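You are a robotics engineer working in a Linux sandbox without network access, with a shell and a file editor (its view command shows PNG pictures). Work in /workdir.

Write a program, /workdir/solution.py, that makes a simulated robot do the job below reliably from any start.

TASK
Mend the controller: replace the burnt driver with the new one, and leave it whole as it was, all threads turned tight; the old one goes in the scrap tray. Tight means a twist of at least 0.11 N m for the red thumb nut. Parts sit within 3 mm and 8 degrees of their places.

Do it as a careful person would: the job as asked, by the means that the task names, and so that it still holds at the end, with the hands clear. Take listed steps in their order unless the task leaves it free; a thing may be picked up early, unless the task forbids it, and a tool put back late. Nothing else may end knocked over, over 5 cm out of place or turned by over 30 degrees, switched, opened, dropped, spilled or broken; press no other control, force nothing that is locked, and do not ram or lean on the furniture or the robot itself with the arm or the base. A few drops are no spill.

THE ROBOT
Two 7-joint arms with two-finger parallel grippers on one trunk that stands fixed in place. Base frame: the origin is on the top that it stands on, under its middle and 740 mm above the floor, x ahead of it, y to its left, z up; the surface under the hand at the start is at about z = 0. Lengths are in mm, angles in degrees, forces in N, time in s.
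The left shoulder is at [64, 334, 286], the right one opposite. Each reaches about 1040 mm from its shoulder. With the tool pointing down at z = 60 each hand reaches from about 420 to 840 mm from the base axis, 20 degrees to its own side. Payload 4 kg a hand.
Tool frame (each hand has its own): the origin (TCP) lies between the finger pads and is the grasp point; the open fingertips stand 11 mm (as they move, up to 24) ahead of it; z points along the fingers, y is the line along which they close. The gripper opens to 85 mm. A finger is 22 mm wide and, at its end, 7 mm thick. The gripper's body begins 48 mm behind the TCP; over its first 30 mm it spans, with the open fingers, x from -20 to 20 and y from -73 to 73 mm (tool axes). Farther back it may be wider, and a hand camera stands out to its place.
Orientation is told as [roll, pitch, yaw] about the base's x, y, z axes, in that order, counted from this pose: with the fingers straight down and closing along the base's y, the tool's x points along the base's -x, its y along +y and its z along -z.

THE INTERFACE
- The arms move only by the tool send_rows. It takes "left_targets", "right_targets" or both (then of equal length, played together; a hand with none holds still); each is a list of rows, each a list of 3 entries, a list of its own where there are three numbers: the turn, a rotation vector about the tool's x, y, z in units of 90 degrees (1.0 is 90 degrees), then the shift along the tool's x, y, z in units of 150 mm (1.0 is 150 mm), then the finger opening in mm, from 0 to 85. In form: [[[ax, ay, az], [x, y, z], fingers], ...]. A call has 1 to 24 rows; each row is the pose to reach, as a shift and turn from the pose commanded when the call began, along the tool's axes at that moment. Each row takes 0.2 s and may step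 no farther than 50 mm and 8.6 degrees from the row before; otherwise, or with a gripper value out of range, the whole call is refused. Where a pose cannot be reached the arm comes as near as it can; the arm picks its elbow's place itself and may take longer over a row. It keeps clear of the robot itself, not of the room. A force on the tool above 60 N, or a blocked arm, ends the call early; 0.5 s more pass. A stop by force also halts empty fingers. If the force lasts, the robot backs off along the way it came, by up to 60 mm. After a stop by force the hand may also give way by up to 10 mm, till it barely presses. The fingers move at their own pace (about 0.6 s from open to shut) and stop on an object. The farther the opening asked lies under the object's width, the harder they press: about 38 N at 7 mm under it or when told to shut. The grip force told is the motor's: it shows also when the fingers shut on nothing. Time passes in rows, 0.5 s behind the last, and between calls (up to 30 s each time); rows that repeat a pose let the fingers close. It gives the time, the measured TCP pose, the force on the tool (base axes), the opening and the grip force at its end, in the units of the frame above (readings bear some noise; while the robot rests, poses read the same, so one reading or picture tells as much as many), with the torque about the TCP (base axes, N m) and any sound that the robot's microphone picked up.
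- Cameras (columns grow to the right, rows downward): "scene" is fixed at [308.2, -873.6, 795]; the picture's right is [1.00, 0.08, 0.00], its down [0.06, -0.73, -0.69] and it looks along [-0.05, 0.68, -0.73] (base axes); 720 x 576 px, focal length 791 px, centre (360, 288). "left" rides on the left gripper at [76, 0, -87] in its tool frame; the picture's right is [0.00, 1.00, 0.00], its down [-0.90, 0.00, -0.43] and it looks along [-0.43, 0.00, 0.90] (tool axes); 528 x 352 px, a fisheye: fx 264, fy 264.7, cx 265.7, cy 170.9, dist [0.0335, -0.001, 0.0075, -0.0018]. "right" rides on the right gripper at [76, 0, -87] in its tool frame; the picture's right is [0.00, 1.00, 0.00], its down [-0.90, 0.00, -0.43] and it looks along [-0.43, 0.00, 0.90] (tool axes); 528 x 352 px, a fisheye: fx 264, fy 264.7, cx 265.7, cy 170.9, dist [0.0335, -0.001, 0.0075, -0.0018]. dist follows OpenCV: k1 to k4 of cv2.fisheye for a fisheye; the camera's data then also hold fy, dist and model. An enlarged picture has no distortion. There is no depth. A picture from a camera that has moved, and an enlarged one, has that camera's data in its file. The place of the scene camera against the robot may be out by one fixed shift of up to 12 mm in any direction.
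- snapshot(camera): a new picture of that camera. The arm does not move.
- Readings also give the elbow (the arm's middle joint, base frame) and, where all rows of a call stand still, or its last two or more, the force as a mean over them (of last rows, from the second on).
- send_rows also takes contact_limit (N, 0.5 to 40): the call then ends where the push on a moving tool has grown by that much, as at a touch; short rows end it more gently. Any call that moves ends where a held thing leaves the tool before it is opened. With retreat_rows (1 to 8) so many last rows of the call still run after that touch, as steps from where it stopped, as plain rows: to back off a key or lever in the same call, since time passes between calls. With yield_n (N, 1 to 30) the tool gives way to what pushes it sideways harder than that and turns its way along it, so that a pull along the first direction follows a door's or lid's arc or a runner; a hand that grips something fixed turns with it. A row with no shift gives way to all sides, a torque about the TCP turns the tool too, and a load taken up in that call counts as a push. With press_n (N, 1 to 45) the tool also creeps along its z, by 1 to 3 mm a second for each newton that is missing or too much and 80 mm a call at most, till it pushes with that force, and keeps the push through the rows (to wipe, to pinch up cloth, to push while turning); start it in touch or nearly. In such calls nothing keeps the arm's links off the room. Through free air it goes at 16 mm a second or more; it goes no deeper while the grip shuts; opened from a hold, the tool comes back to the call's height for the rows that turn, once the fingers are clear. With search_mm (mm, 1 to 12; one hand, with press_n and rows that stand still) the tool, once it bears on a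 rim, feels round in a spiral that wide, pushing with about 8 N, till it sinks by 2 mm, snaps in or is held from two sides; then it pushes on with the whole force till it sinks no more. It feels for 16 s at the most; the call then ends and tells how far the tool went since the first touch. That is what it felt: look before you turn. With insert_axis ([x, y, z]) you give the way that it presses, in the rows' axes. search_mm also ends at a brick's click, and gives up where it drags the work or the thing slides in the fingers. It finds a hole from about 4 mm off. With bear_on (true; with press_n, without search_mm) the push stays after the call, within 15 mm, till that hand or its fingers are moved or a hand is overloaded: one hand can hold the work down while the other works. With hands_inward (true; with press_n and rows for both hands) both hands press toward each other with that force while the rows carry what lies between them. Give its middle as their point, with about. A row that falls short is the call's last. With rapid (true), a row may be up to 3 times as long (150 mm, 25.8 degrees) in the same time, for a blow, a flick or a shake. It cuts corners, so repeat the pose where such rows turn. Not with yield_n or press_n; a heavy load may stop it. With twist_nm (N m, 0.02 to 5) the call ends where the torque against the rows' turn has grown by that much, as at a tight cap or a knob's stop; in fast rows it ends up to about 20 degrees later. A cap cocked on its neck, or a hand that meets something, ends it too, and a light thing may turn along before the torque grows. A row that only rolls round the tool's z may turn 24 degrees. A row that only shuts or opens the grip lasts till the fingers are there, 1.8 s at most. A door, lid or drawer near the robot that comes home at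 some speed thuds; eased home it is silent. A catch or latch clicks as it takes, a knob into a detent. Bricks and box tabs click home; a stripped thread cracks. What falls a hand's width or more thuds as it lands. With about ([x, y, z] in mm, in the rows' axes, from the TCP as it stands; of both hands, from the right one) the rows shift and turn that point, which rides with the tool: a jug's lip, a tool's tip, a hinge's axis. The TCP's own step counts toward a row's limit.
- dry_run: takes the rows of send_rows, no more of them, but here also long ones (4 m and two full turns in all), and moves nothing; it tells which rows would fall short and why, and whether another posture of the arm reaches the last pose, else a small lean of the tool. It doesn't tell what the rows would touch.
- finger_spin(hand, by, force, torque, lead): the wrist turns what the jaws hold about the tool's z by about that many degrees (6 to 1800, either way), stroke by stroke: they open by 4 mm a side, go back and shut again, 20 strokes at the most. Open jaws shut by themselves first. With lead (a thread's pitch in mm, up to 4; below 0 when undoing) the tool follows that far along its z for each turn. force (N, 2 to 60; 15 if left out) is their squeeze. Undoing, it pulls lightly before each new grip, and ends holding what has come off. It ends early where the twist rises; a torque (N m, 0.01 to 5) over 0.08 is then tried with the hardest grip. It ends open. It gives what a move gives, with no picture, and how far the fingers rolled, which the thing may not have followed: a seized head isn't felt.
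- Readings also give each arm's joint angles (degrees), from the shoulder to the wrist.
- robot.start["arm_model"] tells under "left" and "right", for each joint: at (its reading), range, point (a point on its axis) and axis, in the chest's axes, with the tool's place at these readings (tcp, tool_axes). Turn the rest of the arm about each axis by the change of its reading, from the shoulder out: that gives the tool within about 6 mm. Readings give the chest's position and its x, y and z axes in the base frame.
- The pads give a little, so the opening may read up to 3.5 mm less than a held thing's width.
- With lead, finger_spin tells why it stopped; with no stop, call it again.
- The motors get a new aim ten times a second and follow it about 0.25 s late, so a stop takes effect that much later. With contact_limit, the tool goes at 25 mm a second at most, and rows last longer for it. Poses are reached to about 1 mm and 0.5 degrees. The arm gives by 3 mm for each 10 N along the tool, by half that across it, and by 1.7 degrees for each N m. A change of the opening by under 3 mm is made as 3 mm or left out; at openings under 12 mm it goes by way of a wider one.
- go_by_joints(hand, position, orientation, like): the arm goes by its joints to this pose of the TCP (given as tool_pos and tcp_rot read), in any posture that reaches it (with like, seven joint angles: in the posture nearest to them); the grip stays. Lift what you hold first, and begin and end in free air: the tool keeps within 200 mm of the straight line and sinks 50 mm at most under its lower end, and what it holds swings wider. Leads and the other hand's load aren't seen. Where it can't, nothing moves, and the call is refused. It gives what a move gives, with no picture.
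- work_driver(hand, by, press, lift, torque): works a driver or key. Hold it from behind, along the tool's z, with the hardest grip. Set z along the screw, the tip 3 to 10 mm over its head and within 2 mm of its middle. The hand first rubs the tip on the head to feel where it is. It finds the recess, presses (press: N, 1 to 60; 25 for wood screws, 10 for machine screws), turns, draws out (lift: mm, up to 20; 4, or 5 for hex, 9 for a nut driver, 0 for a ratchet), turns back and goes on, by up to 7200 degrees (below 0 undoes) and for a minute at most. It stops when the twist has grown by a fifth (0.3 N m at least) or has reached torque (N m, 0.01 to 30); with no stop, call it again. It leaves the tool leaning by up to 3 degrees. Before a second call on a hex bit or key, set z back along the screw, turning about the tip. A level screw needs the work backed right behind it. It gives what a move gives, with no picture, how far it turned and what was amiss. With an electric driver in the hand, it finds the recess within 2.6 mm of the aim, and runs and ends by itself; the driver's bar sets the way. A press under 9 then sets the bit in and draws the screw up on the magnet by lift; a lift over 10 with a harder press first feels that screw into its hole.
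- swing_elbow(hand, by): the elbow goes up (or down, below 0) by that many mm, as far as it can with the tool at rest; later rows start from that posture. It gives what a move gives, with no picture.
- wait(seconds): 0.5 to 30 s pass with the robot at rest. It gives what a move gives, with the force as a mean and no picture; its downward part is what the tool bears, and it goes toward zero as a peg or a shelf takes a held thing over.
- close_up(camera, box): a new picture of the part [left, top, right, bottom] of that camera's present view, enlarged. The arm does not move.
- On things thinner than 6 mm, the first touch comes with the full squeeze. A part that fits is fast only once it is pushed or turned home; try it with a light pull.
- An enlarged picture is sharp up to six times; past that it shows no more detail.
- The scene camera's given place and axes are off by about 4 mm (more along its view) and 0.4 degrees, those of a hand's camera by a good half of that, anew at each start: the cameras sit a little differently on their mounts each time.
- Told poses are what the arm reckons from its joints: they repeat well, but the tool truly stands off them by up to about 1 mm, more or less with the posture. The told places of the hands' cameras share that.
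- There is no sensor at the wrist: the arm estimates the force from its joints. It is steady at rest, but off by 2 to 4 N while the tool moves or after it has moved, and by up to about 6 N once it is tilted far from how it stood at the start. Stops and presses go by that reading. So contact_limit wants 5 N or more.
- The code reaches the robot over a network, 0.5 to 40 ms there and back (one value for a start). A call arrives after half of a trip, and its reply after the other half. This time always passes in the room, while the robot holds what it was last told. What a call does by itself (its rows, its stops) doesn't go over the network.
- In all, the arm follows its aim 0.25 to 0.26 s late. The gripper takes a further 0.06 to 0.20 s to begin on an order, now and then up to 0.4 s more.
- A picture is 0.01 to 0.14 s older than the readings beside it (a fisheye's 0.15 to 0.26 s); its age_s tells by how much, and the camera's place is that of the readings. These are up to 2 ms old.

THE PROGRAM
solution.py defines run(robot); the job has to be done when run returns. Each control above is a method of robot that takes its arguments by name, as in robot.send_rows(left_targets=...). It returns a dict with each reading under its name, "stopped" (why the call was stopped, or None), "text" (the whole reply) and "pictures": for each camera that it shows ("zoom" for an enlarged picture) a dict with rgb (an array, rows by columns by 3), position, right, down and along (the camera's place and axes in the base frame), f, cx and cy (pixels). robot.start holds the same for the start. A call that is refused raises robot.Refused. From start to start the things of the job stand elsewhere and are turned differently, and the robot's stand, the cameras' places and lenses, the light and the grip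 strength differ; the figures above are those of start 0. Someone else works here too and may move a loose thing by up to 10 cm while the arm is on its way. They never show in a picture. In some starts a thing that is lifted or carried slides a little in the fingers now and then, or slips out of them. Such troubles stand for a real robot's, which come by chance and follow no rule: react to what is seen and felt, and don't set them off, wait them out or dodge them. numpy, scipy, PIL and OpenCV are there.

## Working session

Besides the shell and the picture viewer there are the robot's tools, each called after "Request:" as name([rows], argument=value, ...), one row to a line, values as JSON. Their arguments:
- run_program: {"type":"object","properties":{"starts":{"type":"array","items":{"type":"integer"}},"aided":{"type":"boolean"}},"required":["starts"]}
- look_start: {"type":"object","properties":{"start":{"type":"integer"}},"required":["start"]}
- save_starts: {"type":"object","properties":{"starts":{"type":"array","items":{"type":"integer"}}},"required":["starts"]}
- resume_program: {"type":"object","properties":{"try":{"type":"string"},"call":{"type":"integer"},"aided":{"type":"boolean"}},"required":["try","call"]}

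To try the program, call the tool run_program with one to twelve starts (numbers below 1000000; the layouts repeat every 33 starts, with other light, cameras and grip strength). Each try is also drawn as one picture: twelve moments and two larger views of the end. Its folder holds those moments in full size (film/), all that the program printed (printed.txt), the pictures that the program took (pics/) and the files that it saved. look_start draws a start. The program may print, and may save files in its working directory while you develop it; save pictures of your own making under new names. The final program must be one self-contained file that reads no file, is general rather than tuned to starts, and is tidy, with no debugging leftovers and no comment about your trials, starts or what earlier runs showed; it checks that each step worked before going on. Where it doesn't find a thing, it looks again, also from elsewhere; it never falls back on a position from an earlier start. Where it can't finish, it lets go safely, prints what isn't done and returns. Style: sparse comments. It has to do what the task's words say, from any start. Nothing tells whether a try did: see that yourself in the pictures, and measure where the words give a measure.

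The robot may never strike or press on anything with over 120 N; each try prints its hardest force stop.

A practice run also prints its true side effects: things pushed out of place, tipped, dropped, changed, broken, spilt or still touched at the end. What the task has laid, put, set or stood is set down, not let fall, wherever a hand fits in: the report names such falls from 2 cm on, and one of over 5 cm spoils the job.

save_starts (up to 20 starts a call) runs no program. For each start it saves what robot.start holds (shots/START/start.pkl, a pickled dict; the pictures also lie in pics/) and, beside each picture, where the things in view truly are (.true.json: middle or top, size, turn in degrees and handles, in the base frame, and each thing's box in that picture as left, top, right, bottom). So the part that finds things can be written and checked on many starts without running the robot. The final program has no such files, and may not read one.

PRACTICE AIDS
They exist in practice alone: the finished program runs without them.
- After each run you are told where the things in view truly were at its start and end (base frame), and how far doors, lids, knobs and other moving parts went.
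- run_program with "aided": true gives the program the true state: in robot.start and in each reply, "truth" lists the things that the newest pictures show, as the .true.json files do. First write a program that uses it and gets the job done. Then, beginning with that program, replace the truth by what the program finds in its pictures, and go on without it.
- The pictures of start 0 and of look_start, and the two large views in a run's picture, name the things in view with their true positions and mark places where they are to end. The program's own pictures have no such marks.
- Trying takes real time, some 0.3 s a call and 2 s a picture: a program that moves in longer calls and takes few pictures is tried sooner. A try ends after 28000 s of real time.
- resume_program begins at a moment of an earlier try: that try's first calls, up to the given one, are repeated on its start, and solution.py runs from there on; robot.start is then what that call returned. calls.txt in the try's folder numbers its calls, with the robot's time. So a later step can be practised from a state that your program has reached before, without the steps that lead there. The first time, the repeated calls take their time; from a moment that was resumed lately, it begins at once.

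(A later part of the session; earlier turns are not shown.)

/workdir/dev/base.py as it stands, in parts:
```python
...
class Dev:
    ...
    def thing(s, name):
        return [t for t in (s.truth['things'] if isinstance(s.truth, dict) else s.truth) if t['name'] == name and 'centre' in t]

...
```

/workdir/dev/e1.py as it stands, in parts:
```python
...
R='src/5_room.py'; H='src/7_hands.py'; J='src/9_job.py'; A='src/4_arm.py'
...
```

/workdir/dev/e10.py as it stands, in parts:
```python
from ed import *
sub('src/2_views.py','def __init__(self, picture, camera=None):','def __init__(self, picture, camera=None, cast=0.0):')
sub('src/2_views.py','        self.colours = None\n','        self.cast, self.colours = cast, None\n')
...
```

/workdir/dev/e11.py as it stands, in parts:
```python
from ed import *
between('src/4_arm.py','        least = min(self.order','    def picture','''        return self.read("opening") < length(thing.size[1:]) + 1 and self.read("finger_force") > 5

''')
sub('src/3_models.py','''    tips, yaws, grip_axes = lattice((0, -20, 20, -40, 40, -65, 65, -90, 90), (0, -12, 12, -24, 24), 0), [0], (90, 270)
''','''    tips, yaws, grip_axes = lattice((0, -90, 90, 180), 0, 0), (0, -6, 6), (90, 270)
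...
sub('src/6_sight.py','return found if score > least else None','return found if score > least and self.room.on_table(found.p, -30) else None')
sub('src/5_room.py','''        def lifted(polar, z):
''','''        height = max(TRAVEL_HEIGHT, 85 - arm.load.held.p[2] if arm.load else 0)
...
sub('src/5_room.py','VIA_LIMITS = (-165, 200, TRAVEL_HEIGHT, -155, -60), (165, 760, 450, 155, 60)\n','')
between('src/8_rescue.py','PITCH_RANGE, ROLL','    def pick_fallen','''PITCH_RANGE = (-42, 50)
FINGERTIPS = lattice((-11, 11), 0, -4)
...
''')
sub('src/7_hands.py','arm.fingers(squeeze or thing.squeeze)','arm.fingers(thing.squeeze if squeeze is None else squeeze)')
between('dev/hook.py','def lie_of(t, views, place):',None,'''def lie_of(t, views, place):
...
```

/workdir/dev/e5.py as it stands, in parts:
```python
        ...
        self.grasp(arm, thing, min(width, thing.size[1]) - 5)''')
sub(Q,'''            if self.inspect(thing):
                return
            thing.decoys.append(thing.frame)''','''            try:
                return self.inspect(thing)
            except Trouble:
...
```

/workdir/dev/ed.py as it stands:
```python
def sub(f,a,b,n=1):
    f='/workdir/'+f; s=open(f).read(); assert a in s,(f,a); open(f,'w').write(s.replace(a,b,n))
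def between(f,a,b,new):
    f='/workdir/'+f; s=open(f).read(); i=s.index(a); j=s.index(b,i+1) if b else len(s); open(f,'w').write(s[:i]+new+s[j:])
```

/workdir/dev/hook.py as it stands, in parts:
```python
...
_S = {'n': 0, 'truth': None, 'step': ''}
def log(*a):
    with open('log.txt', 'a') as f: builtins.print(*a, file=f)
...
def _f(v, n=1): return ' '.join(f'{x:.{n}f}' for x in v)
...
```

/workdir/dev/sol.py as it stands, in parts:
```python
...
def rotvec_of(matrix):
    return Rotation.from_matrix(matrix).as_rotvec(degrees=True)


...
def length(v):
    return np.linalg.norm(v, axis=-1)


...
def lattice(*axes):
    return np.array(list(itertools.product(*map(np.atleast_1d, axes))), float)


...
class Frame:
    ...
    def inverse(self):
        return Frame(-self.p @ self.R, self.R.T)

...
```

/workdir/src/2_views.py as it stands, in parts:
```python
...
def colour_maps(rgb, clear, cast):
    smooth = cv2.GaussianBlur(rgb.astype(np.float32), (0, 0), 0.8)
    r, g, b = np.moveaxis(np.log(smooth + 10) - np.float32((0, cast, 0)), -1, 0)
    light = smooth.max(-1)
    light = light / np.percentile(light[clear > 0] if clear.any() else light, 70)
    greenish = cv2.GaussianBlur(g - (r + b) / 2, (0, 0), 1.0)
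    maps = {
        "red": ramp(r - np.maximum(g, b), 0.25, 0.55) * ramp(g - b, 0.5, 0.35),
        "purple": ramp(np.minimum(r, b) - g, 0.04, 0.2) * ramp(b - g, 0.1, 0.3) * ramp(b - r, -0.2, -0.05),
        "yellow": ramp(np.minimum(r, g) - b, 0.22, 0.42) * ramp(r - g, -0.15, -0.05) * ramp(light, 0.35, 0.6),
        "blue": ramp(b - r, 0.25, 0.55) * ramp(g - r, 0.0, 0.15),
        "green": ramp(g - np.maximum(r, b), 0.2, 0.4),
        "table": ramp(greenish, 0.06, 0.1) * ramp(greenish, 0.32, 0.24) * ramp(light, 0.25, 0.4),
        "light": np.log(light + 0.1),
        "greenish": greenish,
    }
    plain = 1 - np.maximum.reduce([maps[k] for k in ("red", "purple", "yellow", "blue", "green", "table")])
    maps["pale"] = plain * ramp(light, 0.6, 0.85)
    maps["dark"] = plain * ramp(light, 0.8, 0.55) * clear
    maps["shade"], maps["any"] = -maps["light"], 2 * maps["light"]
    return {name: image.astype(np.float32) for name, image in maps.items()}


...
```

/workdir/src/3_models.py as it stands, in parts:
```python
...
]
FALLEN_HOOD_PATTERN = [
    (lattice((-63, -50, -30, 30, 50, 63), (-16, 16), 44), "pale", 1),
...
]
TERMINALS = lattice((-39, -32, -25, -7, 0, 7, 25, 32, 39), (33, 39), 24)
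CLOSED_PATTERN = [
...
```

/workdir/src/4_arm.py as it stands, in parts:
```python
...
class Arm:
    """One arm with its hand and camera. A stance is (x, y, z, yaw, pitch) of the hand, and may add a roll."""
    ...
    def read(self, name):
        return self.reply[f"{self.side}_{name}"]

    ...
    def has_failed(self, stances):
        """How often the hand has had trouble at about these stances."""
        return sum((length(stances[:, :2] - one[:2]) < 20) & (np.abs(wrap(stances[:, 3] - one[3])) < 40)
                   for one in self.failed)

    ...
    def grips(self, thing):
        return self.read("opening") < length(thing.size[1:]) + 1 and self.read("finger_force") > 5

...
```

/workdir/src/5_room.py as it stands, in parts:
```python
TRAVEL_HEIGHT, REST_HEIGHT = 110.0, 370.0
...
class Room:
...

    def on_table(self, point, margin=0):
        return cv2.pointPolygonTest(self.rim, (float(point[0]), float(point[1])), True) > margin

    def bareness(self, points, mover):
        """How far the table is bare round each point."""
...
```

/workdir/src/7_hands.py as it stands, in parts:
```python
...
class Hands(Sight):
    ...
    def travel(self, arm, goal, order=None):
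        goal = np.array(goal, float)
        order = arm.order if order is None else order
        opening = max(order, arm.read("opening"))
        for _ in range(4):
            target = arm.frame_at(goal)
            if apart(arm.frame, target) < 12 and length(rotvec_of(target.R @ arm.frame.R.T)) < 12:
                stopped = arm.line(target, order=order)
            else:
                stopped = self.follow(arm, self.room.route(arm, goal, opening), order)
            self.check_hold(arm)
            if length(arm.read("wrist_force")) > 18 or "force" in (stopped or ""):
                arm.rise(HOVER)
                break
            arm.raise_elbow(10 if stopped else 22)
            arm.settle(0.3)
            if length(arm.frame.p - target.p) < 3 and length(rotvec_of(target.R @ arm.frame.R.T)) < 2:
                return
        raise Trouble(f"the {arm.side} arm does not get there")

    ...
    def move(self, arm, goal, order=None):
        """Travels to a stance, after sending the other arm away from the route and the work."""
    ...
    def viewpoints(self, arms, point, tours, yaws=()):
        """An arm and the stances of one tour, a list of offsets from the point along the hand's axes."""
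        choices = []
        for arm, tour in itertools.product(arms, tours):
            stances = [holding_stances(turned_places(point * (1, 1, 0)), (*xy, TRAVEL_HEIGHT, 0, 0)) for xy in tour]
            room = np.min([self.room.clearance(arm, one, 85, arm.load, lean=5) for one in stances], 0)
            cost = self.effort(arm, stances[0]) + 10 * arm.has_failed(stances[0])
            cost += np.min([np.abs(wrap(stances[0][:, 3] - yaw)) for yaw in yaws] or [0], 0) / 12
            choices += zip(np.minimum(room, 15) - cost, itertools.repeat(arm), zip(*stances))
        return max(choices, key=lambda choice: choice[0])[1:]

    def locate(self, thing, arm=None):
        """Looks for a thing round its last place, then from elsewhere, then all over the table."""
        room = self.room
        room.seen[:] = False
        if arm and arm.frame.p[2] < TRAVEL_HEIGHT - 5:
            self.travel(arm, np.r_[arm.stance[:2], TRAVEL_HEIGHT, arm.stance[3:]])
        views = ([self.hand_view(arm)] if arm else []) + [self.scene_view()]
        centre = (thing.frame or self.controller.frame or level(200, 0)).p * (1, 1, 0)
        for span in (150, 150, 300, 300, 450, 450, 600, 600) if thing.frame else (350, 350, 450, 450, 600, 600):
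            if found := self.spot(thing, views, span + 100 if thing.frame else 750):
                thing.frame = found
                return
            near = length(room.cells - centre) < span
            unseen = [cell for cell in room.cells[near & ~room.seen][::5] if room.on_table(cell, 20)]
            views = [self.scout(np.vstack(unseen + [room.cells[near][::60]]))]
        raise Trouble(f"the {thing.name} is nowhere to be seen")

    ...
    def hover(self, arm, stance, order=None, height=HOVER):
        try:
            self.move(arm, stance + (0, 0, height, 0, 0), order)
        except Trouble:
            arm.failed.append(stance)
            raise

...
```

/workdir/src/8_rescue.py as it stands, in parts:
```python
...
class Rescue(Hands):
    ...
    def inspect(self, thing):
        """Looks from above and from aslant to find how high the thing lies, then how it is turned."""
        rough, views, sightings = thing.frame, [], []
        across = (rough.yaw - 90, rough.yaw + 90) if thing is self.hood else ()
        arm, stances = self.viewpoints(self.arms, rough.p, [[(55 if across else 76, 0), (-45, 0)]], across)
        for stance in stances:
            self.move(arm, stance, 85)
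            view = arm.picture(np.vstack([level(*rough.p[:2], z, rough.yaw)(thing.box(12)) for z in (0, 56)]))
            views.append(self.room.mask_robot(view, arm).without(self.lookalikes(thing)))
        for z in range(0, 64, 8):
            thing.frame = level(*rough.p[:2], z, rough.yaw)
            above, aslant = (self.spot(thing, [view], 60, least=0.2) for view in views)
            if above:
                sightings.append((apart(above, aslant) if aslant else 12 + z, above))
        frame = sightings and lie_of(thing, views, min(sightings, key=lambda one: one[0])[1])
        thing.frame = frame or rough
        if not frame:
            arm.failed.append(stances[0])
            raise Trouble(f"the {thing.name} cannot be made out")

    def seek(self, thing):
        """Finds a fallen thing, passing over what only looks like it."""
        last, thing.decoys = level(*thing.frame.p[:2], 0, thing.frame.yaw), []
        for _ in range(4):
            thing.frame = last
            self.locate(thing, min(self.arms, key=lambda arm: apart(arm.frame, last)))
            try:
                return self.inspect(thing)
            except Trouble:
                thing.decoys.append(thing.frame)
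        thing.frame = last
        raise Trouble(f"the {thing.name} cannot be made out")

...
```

```bash
cd /workdir/dev && python3 - <<'E'
from ed import *
between('src/3_models.py','FALLEN_HOOD_PATTERN = [','TERMINALS = ','''HOOD_BULK = lattice((-60, -45, -30, 0, 30, 45, 60), (-15, 0, 15), 42)
HOOD_FRINGE = np.vstack([lattice((-50, 0, 50), (-50, -36, 36, 50), 34), lattice((-90, -76, 76, 90), (-15, 15), 34)])
FALLEN_HOOD_PATTERN = [
    (HOOD_BULK, "plain", 1.5), (HOOD_BULK[HOOD_BULK[:, 0] != 0], "pale", 1),
    (HOOD_FRINGE, "pale", -1.3), (HOOD_FRINGE, "table", 0.7),
]
''')
sub('src/2_views.py','''    maps["pale"] = plain''','''    maps["plain"] = plain
    maps["pale"] = plain''')
sub('src/4_arm.py','return self.read("opening") < length','return 1 < self.read("opening") < length')
sub('src/5_room.py','''    def on_table(self, point, margin=0):
''','''    def on_table(self, point, margin=0):
        if self.leaflet and (np.abs(self.leaflet.inverse()(point)[:2]) < (195, 85)).all():
            return False
''')
sub('src/7_hands.py','''            if length(arm.frame.p - target.p) < 3 and length(rotvec_of(target.R @ arm.frame.R.T)) < 2:
''','''            leeway = 3 if goal[2] < TRAVEL_HEIGHT else 12
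            if length(arm.frame.p - target.p) < leeway and length(rotvec_of(target.R @ arm.frame.R.T)) < 2:
''')
sub('src/7_hands.py','10 * arm.has_failed(stances[0])','15 * sum(map(arm.has_failed, stances))')
sub('src/7_hands.py','zip(np.minimum(room, 15) - cost,','zip(np.minimum(room, 22) - cost,')
sub('src/7_hands.py','span + 100 if thing.frame else 750','span + 100 * (not thing.astray) if thing.frame else 750')
sub('src/8_rescue.py','            self.move(arm, stance, 85)\n','            self.hover(arm, stance, 85, height=0)\n')
sub('src/8_rescue.py','then how it is turned."""','then how it is turned; tells if it can."""')
between('src/8_rescue.py','        if not frame:\n','    def seek','''        return bool(frame)

''')
sub('src/8_rescue.py','''            try:
                return self.inspect(thing)
            except Trouble:
                thing.decoys.append(thing.frame)
''','''            if self.inspect(thing):
                return
            thing.decoys.append(thing.frame)
''')
sub('src/8_rescue.py','''        thing.frame = frame or rough
''','''        thing.frame = frame or rough
        if not frame:
            arm.failed.append(stances[0])
''')
E
cat > drops2.py <<'E'
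_rng = np.random.default_rng()
_send = Arm.send
def _dropping(arm, frames, orders=None, **o):
    t = arm.load; names = [f.name for f in traceback.extract_stack()]
    if t and not t.astray and 'follow' in names and 'tidy_up' not in names and len(frames) > 3 and _S.get('drops', 0) < 3 and _rng.random() < RATE[t.name]:
        k = int(_rng.integers(1, len(frames))); _S['drops'] = _S.get('drops', 0) + 1; order = arm.order
        log('PRINT DROP', t.name, _f(frames[k].p))
        _send(arm, frames[:k]); _send(arm, frames[k:k + 2], [min(arm.read('opening') + 22, 85)] * len(frames[k:k + 2])); _send(arm, [arm.frame] * 3)
        return 'the held thing left the tool'
    return _send(arm, frames, orders, **o)
Arm.send = _dropping
RATE = {'hood': 0.1, 'thumb nut': 0.09, 'new driver': 0.2, 'burnt driver': 0.3}
E
cd .. && python3 dev/build.py hook drops2 && python3 -c "import solution"
```

```text
(no output)
```

Request:
run_program(starts=[48,49,50,51,52,54,55,56,57,58,59,60], aided=true)

```text
start 48: the program ran to its end; ended at 425 s after 198 calls; force stops 0; side effects: ctl burnt was dropped, not set down; picture: runs/032_start48/film.png
truly, at the start (base frame, mm): plotter controller middle [286.0, -216.0, 33.0], turned -20.0 degrees; fan hood middle [286.0, -216.0, 36.0], turned -20.0 degrees; driver middle [192.0, -355.0, 11.0], turned 64.0 degrees; red thumb nut middle [233.0, -197.0, 63.0], turned -20.0 degrees; red thumb nut middle [339.0, -235.0, 63.0], turned -20.0 degrees; scrap tray top [394.0, -415.0, 4.0], turned 142.0 degrees; leaflet middle [539.0, -71.0, 133.0], turned -45.0 degrees; scrap tray middle [394.0, -415.0, 14.0], turned 142.0 degrees; spares holder middle [325.0, -474.0, 6.0], turned -45.0 degrees
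truly, at the end (base frame, mm): plotter controller middle [285.0, -217.0, 33.0], turned -20.0 degrees; fan hood middle [114.0, -144.0, 20.0], turned -80.0 degrees; driver middle [255.0, -206.0, 34.0], turned -20.0 degrees; driver middle [315.0, -227.0, 34.0], turned -20.0 degrees; driver middle [192.0, -355.0, 11.0], turned 64.0 degrees; red thumb nut middle [272.0, -328.0, 7.0], turned -170.0 degrees; red thumb nut middle [438.0, -252.0, 7.0], turned 117.0 degrees; burnt driver middle [321.0, -395.0, 11.0], turned 119.0 degrees; scrap tray top [394.0, -415.0, 4.0], turned 142.0 degrees; leaflet middle [539.0, -71.0, 133.0], turned -45.0 degrees
put the burnt driver in the scrap tray: the burnt driver slipped out
put the burnt driver in the scrap tray: the fingers met something at the burnt driver
put the burnt driver in the scrap tray: the fingers met something at the burnt driver
put the burnt driver in the scrap tray: the fingers met something at the burnt driver
put the burnt driver in the scrap tray: the fingers met something at the burnt driver
put the burnt driver in the scrap tray: the left arm has no clear way there
Not done: put the burnt driver in the scrap tray; fit the new driver; put the hood back; tighten the second th

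start 49: the program ran to its end; ended at 1214 s after 603 calls; force stops 0; side effects: none; picture: runs/032_start49/film.png
truly, at the start (base frame, mm): plotter controller middle [242.0, -274.0, 33.0], turned -30.0 degrees; fan hood middle [242.0, -274.0, 36.0], turned -30.0 degrees; driver middle [174.0, -414.0, 11.0], turned 158.0 degrees; red thumb nut middle [193.0, -246.0, 63.0], turned -30.0 degrees; red thumb nut middle [290.0, -301.0, 63.0], turned -30.0 degrees; scrap tray top [393.0, -378.0, 4.0], turned 2.0 degrees; leaflet middle [467.0, -110.0, 133.0], turned -53.0 degrees; spares holder middle [325.0, -474.0, 6.0], turned -45.0 degrees; scrap tray middle [393.0, -378.0, 14.0], turned 2.0 degrees
truly, at the end (base frame, mm): plotter controller middle [242.0, -270.0, 33.0], turned -31.0 degrees; fan hood middle [242.0, -270.0, 36.0], turned -31.0 degrees; red thumb nut middle [194.0, -241.0, 63.0], turned -93.0 degrees; red thumb nut middle [290.0, -299.0, 63.0], turned -45.0 degrees; burnt driver middle [375.0, -381.0, 15.0], turned -60.0 degrees; scrap tray top [393.0, -378.0, 4.0], turned 2.0 degrees
fit the new driver: the new driver slipped out
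fit the new driver: the left arm has no room there
fit the new driver: the left arm has no room there
fit the new driver: the new driver does not go in
tighten the second thumb nut: the thumb nut slipped out
The controller is mended.

start 50: the program ran to its end; ended at 799 s after 415 calls; force stops 0; side effects: none; picture: runs/032_start50/film.png
truly, at the start (base frame, mm): plotter controller middle [206.0, -260.0, 33.0], turned -62.0 degrees; fan hood middle [206.0, -260.0, 36.0], turned -62.0 degrees; driver middle [178.0, -468.0, 11.0], turned 110.0 degrees; red thumb nut middle [179.0, -211.0, 63.0], turned -62.0 degrees; red thumb nut middle [232.0, -310.0, 63.0], turned -62.0 degrees; scrap tray top [358.0, -348.0, 4.0], turned 129.0 degrees; leaflet middle [390.0, -29.0, 133.0], turned -30.0 degrees; spares holder middle [325.0, -474.0, 6.0], turned -45.0 degrees; scrap tray middle [358.0, -348.0, 14.0], turned 129.0 degrees
truly, at the end (base frame, mm): plotter controller middle [206.0, -258.0, 33.0], turned -63.0 degrees; fan hood middle [206.0, -259.0, 36.0], turned -63.0 degrees; driver middle [221.0, -287.0, 34.0], turned -63.0 degrees; driver middle [206.0, -259.0, 32.0], turned -63.0 degrees; red thumb nut middle [181.0, -208.0, 63.0], turned 80.0 degrees; red thumb nut middle [232.0, -308.0, 63.0], turned 77.0 degrees; burnt driver middle [347.0, -332.0, 15.0], turned -60.0 degrees; scrap tray top [358.0, -348.0, 4.0], turned 129.0 degrees; leaflet middle [390.0, -29.0, 133.0], turned -30.0 degrees
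The controller is mended.

start 51: the program ran to its end; ended at 876 s after 451 calls; force stops 3, the hardest at 63 N; side effects: none; picture: runs/032_start51/film.png
truly, at the start (base frame, mm): plotter controller middle [276.0, -201.0, 33.0], turned -59.0 degrees; fan hood middle [276.0, -201.0, 36.0], turned -59.0 degrees; driver middle [458.0, -424.0, 11.0], turned -5.0 degrees; red thumb nut middle [247.0, -154.0, 63.0], turned -59.0 degrees; red thumb nut middle [305.0, -249.0, 63.0], turned -59.0 degrees; scrap tray top [192.0, -351.0, 4.0], turned 130.0 degrees; leaflet middle [419.0, -28.0, 133.0], turned -56.0 degrees; spares holder middle [325.0, -474.0, 6.0], turned -45.0 degrees; scrap tray middle [192.0, -351.0, 14.0], turned 130.0 degrees
truly, at the end (base frame, mm): plotter controller middle [275.0, -201.0, 33.0], turned -58.0 degrees; fan hood middle [275.0, -200.0, 36.0], turned -58.0 degrees; red thumb nut middle [245.0, -153.0, 63.0], turned 80.0 degrees; red thumb nut middle [304.0, -249.0, 63.0], turned -128.0 degrees; burnt driver middle [208.0, -369.0, 15.0], turned -60.0 degrees; scrap tray top [192.0, -351.0, 4.0], turned 130.0 degrees; leaflet middle [419.0, -28.0, 133.0], turned -56.0 degrees
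take off the second thumb nut: the thumb nut slipped out
The controller is mended.

start 52: the program ran to its end; ended at 855 s after 433 calls; force stops 0; side effects: none; picture: runs/032_start52/film.png
truly, at the start (base frame, mm): plotter controller middle [201.0, 188.0, 33.0], turned -142.0 degrees; fan hood middle [201.0, 188.0, 36.0], turned -142.0 degrees; driver middle [187.0, -142.0, 11.0], turned -49.0 degrees; red thumb nut middle [245.0, 222.0, 63.0], turned -142.0 degrees; red thumb nut middle [156.0, 153.0, 63.0], turned -142.0 degrees; scrap tray top [230.0, -28.0, 4.0], turned 14.0 degrees; leaflet middle [460.0, -56.0, 133.0], turned -105.0 degrees; scrap tray middle [230.0, -28.0, 14.0], turned 14.0 degrees; spares holder middle [95.0, -165.0, 6.0], turned -90.0 degrees
truly, at the end (base frame, mm): plotter controller middle [202.0, 186.0, 33.0], turned -142.0 degrees; fan hood middle [203.0, 186.0, 36.0], turned -142.0 degrees; red thumb nut middle [246.0, 221.0, 63.0], turned -23.0 degrees; red thumb nut middle [158.0, 152.0, 63.0], turned 48.0 degrees; burnt driver middle [208.0, -39.0, 15.0], turned -150.0 degrees; scrap tray top [230.0, -28.0, 4.0], turned 14.0 degrees; scrap tray middle [230.0, -28.0, 14.0], turned 14.0 degrees; spares holder middle [95.0, -165.0, 6.0], turned -90.0 degrees
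put the hood back: the hood slipped out
tighten the second thumb nut: the thumb nut slipped out
The controller is mended.

start 54: the program ran to its end; ended at 798 s after 386 calls; force stops 0; side effects: none; picture: runs/032_start54/film.png
truly, at the start (base frame, mm): plotter controller middle [296.0, 407.0, 33.0], turned -124.0 degrees; fan hood middle [296.0, 407.0, 36.0], turned -124.0 degrees; driver middle [120.0, 235.0, 11.0], turned -117.0 degrees; red thumb nut middle [328.0, 453.0, 63.0], turned -124.0 degrees; red thumb nut middle [265.0, 360.0, 63.0], turned -124.0 degrees; scrap tray top [83.0, 97.0, 4.0], turned 46.0 degrees; leaflet middle [384.0, 148.0, 133.0], turned -129.0 degrees
truly, at the end (base frame, mm): plotter controller middle [298.0, 407.0, 33.0], turned -125.0 degrees; fan hood middle [297.0, 407.0, 36.0], turned -125.0 degrees; driver middle [316.0, 433.0, 34.0], turned -125.0 degrees; driver middle [279.0, 381.0, 34.0], turned -125.0 degrees; driver middle [298.0, 407.0, 32.0], turned -125.0 degrees; red thumb nut middle [330.0, 453.0, 63.0], turned -26.0 degrees; red thumb nut middle [265.0, 361.0, 63.0], turned -53.0 degrees; burnt driver middle [85.0, 97.0, 15.0], turned 120.0 degrees; scrap tray top [83.0, 97.0, 4.0], turned 46.0 degrees; leaflet middle [384.0, 148.0, 133.0], turned -129.0 degrees; scrap tray middle [83.0, 97.0, 14.0], turned 46.0 degrees
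fit the new driver: the new driver slipped out
fit the new driver: the new driver slipped out
The controller is mended.

start 55: the program ran to its end; ended at 444 s after 210 calls; force stops 0; side effects: none; picture: runs/032_start55/film.png
truly, at the start (base frame, mm): plotter controller middle [151.0, -181.0, 33.0], turned -62.0 degrees; fan hood middle [151.0, -181.0, 36.0], turned -62.0 degrees; driver middle [234.0, -313.0, 11.0], turned 99.0 degrees; red thumb nut middle [125.0, -132.0, 63.0], turned -62.0 degrees; red thumb nut middle [178.0, -230.0, 63.0], turned -62.0 degrees; scrap tray top [322.0, -267.0, 4.0], turned 54.0 degrees; leaflet middle [535.0, -137.0, 133.0], turned -34.0 degrees; spares holder middle [325.0, -474.0, 6.0], turned -45.0 degrees; scrap tray middle [322.0, -267.0, 14.0], turned 54.0 degrees
truly, at the end (base frame, mm): plotter controller middle [149.0, -182.0, 33.0], turned -61.0 degrees; fan hood middle [-29.0, -161.0, 20.0], turned -79.0 degrees; driver middle [134.0, -154.0, 34.0], turned -61.0 degrees; driver middle [165.0, -210.0, 34.0], turned -61.0 degrees; driver middle [234.0, -313.0, 11.0], turned 99.0 degrees; red thumb nut middle [240.0, -108.0, 7.0], turned 80.0 degrees; red thumb nut middle [240.0, -18.0, 7.0], turned 94.0 degrees; burnt driver middle [256.0, -256.0, 11.0], turned -60.0 degrees; scrap tray top [322.0, -267.0, 4.0], turned 54.0 degrees
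take off the hood: the hood slipped out
put the burnt driver in the scrap tray: the burnt driver slipped out
put the burnt driver in the scrap tray: the fingers met something at the burnt driver
put the burnt driver in the scrap tray: the fingers met something at the burnt driver
put the burnt driver in the scrap tray: the fingers met something at the burnt driver
put the burnt driver in the scrap tray: the burnt driver cannot be made out
put the burnt driver in the scrap tray: the left arm has no room there
Not done: put the burnt driver in the scrap tray; fit the new driver; put the hood back; tighten the second th

start 56: the program ran to its end; ended at 794 s after 394 calls; force stops 9, the hardest at 68 N; side effects: none; picture: runs/032_start56/film.png
truly, at the start (base frame, mm): plotter controller middle [180.0, -202.0, 33.0], turned -86.0 degrees; fan hood middle [180.0, -202.0, 36.0], turned -86.0 degrees; driver middle [338.0, -328.0, 11.0], turned -111.0 degrees; red thumb nut middle [175.0, -146.0, 63.0], turned -86.0 degrees; red thumb nut middle [184.0, -257.0, 63.0], turned -86.0 degrees; scrap tray top [424.0, -389.0, 4.0], turned -45.0 degrees; leaflet middle [328.0, -31.0, 133.0], turned -52.0 degrees; scrap tray middle [424.0, -389.0, 14.0], turned -45.0 degrees; spares holder middle [325.0, -474.0, 6.0], turned -45.0 degrees
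truly, at the end (base frame, mm): plotter controller middle [177.0, -201.0, 33.0], turned -85.0 degrees; fan hood middle [527.0, -270.0, 20.0], turned 0.0 degrees; driver middle [174.0, -169.0, 34.0], turned -85.0 degrees; driver middle [180.0, -233.0, 34.0], turned -85.0 degrees; driver middle [338.0, -328.0, 11.0], turned -111.0 degrees; red thumb nut middle [293.0, -235.0, 7.0], turned 39.0 degrees; red thumb nut middle [257.0, -361.0, 7.0], turned 103.0 degrees; burnt driver middle [79.0, -84.0, 11.0], turned -112.0 degrees; scrap tray top [424.0, -389.0, 4.0], turned -45.0 degrees; leaflet middle [328.0, -31.0, 133.0], turned -52.0 degrees
take off the hood: the hood slipped out
take off the hood: the hood slipped out
put the burnt driver in the scrap tray: the left arm cannot get out of the way
put the burnt driver in the scrap tray: the left arm cannot get out of the way
put the burnt driver in the scrap tray: the burnt driver slipped out
put the burnt driver in the scrap tray: the left arm cannot get out of the way
put the burnt driver in the scrap tray: the left arm cannot get out of the way
put the burnt driver in the scrap tray: the left arm cannot get out of the way
Not done: put the burnt driver in the scrap tray; fit the new driver; put the hood back; tighten the second th

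start 57: the program ran to its end; ended at 902 s after 424 calls; force stops 0; side effects: ctl driver y on the floor; picture: runs/032_start57/film.png
truly, at the start (base frame, mm): plotter controller middle [194.0, -109.0, 33.0], turned -46.0 degrees; fan hood middle [194.0, -109.0, 36.0], turned -46.0 degrees; driver middle [312.0, -574.0, 11.0], turned 58.0 degrees; red thumb nut middle [155.0, -69.0, 63.0], turned -46.0 degrees; red thumb nut middle [233.0, -150.0, 63.0], turned -46.0 degrees; scrap tray top [238.0, -320.0, 4.0], turned -109.0 degrees; spares holder middle [325.0, -474.0, 6.0], turned -45.0 degrees; leaflet middle [334.0, 7.0, 133.0], turned -46.0 degrees; scrap tray middle [238.0, -320.0, 14.0], turned -109.0 degrees
truly, at the end (base frame, mm): plotter controller middle [193.0, -109.0, 33.0], turned -46.0 degrees; fan hood middle [60.0, -162.0, 20.0], turned -40.0 degrees; driver middle [170.0, -86.0, 34.0], turned -46.0 degrees; driver middle [215.0, -132.0, 34.0], turned -46.0 degrees; driver middle [-222.0, -558.0, -729.0], turned 117.0 degrees; red thumb nut middle [313.0, -197.0, 7.0], turned 45.0 degrees; red thumb nut middle [385.0, -271.0, 7.0], turned 103.0 degrees; burnt driver middle [246.0, -302.0, 15.0], turned -60.0 degrees; scrap tray top [238.0, -320.0, 4.0], turned -109.0 degrees; leaflet middle [334.0, 7.0, 133.0], turned -46.0 degrees
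fit the new driver: the new driver slipped out
fit the new driver: the new driver slipped out
fit the new driver: the new driver slipped out
fit the new driver: the new driver is nowhere to be seen
fit the new driver: the new driver is nowhere to be seen
fit the new driver: the new driver is nowhere to be seen
Not done: fit the new driver; put the hood back; tighten the second thumb nut; tighten the first thumb nut; sl

start 58: the program ran to its end; ended at 816 s after 424 calls; force stops 0; side effects: none; picture: runs/032_start58/film.png
truly, at the start (base frame, mm): plotter controller middle [250.0, 198.0, 33.0], turned -135.0 degrees; fan hood middle [250.0, 198.0, 36.0], turned -135.0 degrees; driver middle [254.0, 32.0, 11.0], turned -14.0 degrees; red thumb nut middle [289.0, 238.0, 63.0], turned -135.0 degrees; red thumb nut middle [211.0, 158.0, 63.0], turned -135.0 degrees; scrap tray top [79.0, 130.0, 4.0], turned -33.0 degrees; leaflet middle [521.0, 45.0, 133.0], turned -90.0 degrees; scrap tray middle [79.0, 130.0, 14.0], turned -33.0 degrees; spares holder middle [95.0, -65.0, 6.0], turned -90.0 degrees
truly, at the end (base frame, mm): plotter controller middle [251.0, 197.0, 33.0], turned -134.0 degrees; fan hood middle [251.0, 196.0, 36.0], turned -134.0 degrees; red thumb nut middle [290.0, 237.0, 63.0], turned -134.0 degrees; red thumb nut middle [212.0, 157.0, 63.0], turned -34.0 degrees; burnt driver middle [96.0, 120.0, 15.0], turned -120.0 degrees; scrap tray top [79.0, 130.0, 4.0], turned -33.0 degrees; spares holder middle [95.0, -65.0, 6.0], turned -90.0 degrees; scrap tray middle [79.0, 130.0, 14.0], turned -33.0 degrees
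tighten the first thumb nut: the thumb nut slipped out
The controller is mended.

start 59: the program ran to its end; ended at 483 s after 230 calls; force stops 1, the hardest at 60 N; side effects: none; picture: runs/032_start59/film.png
truly, at the start (base frame, mm): plotter controller middle [175.0, 137.0, 33.0], turned 137.0 degrees; fan hood middle [175.0, 137.0, 36.0], turned 137.0 degrees; driver middle [228.0, 420.0, 11.0], turned 168.0 degrees; red thumb nut middle [216.0, 99.0, 63.0], turned 137.0 degrees; red thumb nut middle [134.0, 175.0, 63.0], turned 137.0 degrees; spares holder middle [155.0, 315.0, 6.0], turned 90.0 degrees
truly, at the end (base frame, mm): plotter controller middle [16.0, 118.0, 60.0], turned 28.0 degrees; fan hood middle [147.0, -74.0, 20.0], turned 81.0 degrees; driver middle [-12.0, 103.0, 61.0], turned 28.0 degrees; driver middle [44.0, 133.0, 60.0], turned 28.0 degrees; driver middle [228.0, 420.0, 11.0], turned 168.0 degrees; red thumb nut middle [240.0, -92.0, 7.0], turned -96.0 degrees; red thumb nut middle [239.0, 233.0, 7.0], turned -87.0 degrees; burnt driver middle [-98.0, 394.0, 11.0], turned -113.0 degrees; scrap tray top [0.0, 119.0, 4.0], turned -159.0 degrees; scrap tray middle [0.0, 119.0, 14.0], turned -159.0 degrees
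put the burnt driver in the scrap tray: the burnt driver slipped out
put the burnt driver in the scrap tray: the fingers met something at the burnt driver
put the burnt driver in the scrap tray: the scrap tray is nowhere to be seen
put the burnt driver in the scrap tray: the right arm does not get there
put the burnt driver in the scrap tray: the burnt driver slipped out
put the burnt driver in the scrap tray: the right arm does not get there
Not done: put the burnt driver in the scrap tray; fit the new driver; put the hood back; tighten the second th

start 60: the program ran to its end; ended at 663 s after 347 calls; force stops 0; side effects: none; picture: runs/032_start60/film.png
truly, at the start (base frame, mm): plotter controller middle [234.0, 170.0, 33.0], turned -47.0 degrees; fan hood middle [235.0, 170.0, 36.0], turned -47.0 degrees; driver middle [140.0, 35.0, 11.0], turned -15.0 degrees; red thumb nut middle [196.0, 211.0, 63.0], turned -47.0 degrees; red thumb nut middle [273.0, 129.0, 63.0], turned -47.0 degrees; scrap tray top [225.0, -75.0, 4.0], turned -90.0 degrees; leaflet middle [481.0, 131.0, 133.0], turned -80.0 degrees; scrap tray middle [225.0, -75.0, 14.0], turned -90.0 degrees; spares holder middle [95.0, -65.0, 6.0], turned -90.0 degrees
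truly, at the end (base frame, mm): plotter controller middle [235.0, 169.0, 33.0], turned -47.0 degrees; fan hood middle [236.0, 169.0, 36.0], turned -47.0 degrees; driver middle [235.0, 169.0, 32.0], turned -47.0 degrees; red thumb nut middle [197.0, 210.0, 63.0], turned 31.0 degrees; red thumb nut middle [274.0, 129.0, 63.0], turned -175.0 degrees; burnt driver middle [224.0, -52.0, 15.0], turned -60.0 degrees; scrap tray top [225.0, -75.0, 4.0], turned -90.0 degrees; spares holder middle [95.0, -65.0, 6.0], turned -90.0 degrees; scrap tray middle [225.0, -75.0, 14.0], turned -90.0 degrees
The controller is mended.
```

```bash
cd /workdir; ls; ls dev; wc -l src/*
```

```text
bak
dev
pics
runs
shots
solution.py
src
start0
A.txt
B.txt
base.py
build.py
c1.py
c2.py
c3.py
drops.py
drops2.py
e1.py
e10.py
e11.py
e2.py
e3.py
e4.py
e5.py
e6.py
e7.py
e8.py
e9.py
ed.py
fake.py
grid.py
hooddrops.py
hook.py
ins.sh
kin.py
lg.py
mont.py
mp.py
ov.py
raw.py
sol.py
survey.py
t1.py
t10.py
t11.py
t12.py
t13.py
t14.py
t15.py
t16.py
t17.py
t17b.py
t18.py
t2.py
t20.py
t21.py
t22.py
t23.py
t24.py
t25.py
t26.py
t27.py
t28.py
t29.py
t3.py
t30.py
t31.py
t32.py
t4.py
t5.py
t6.py
t7.py
t8.py
t9.py
x_cal.py
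   100 src/1_basics.py
   258 src/2_views.py
   210 src/3_models.py
   211 src/4_arm.py
   175 src/5_room.py
   125 src/6_sight.py
   330 src/7_hands.py
   161 src/8_rescue.py
   449 src/9_job.py
  2019 total
```

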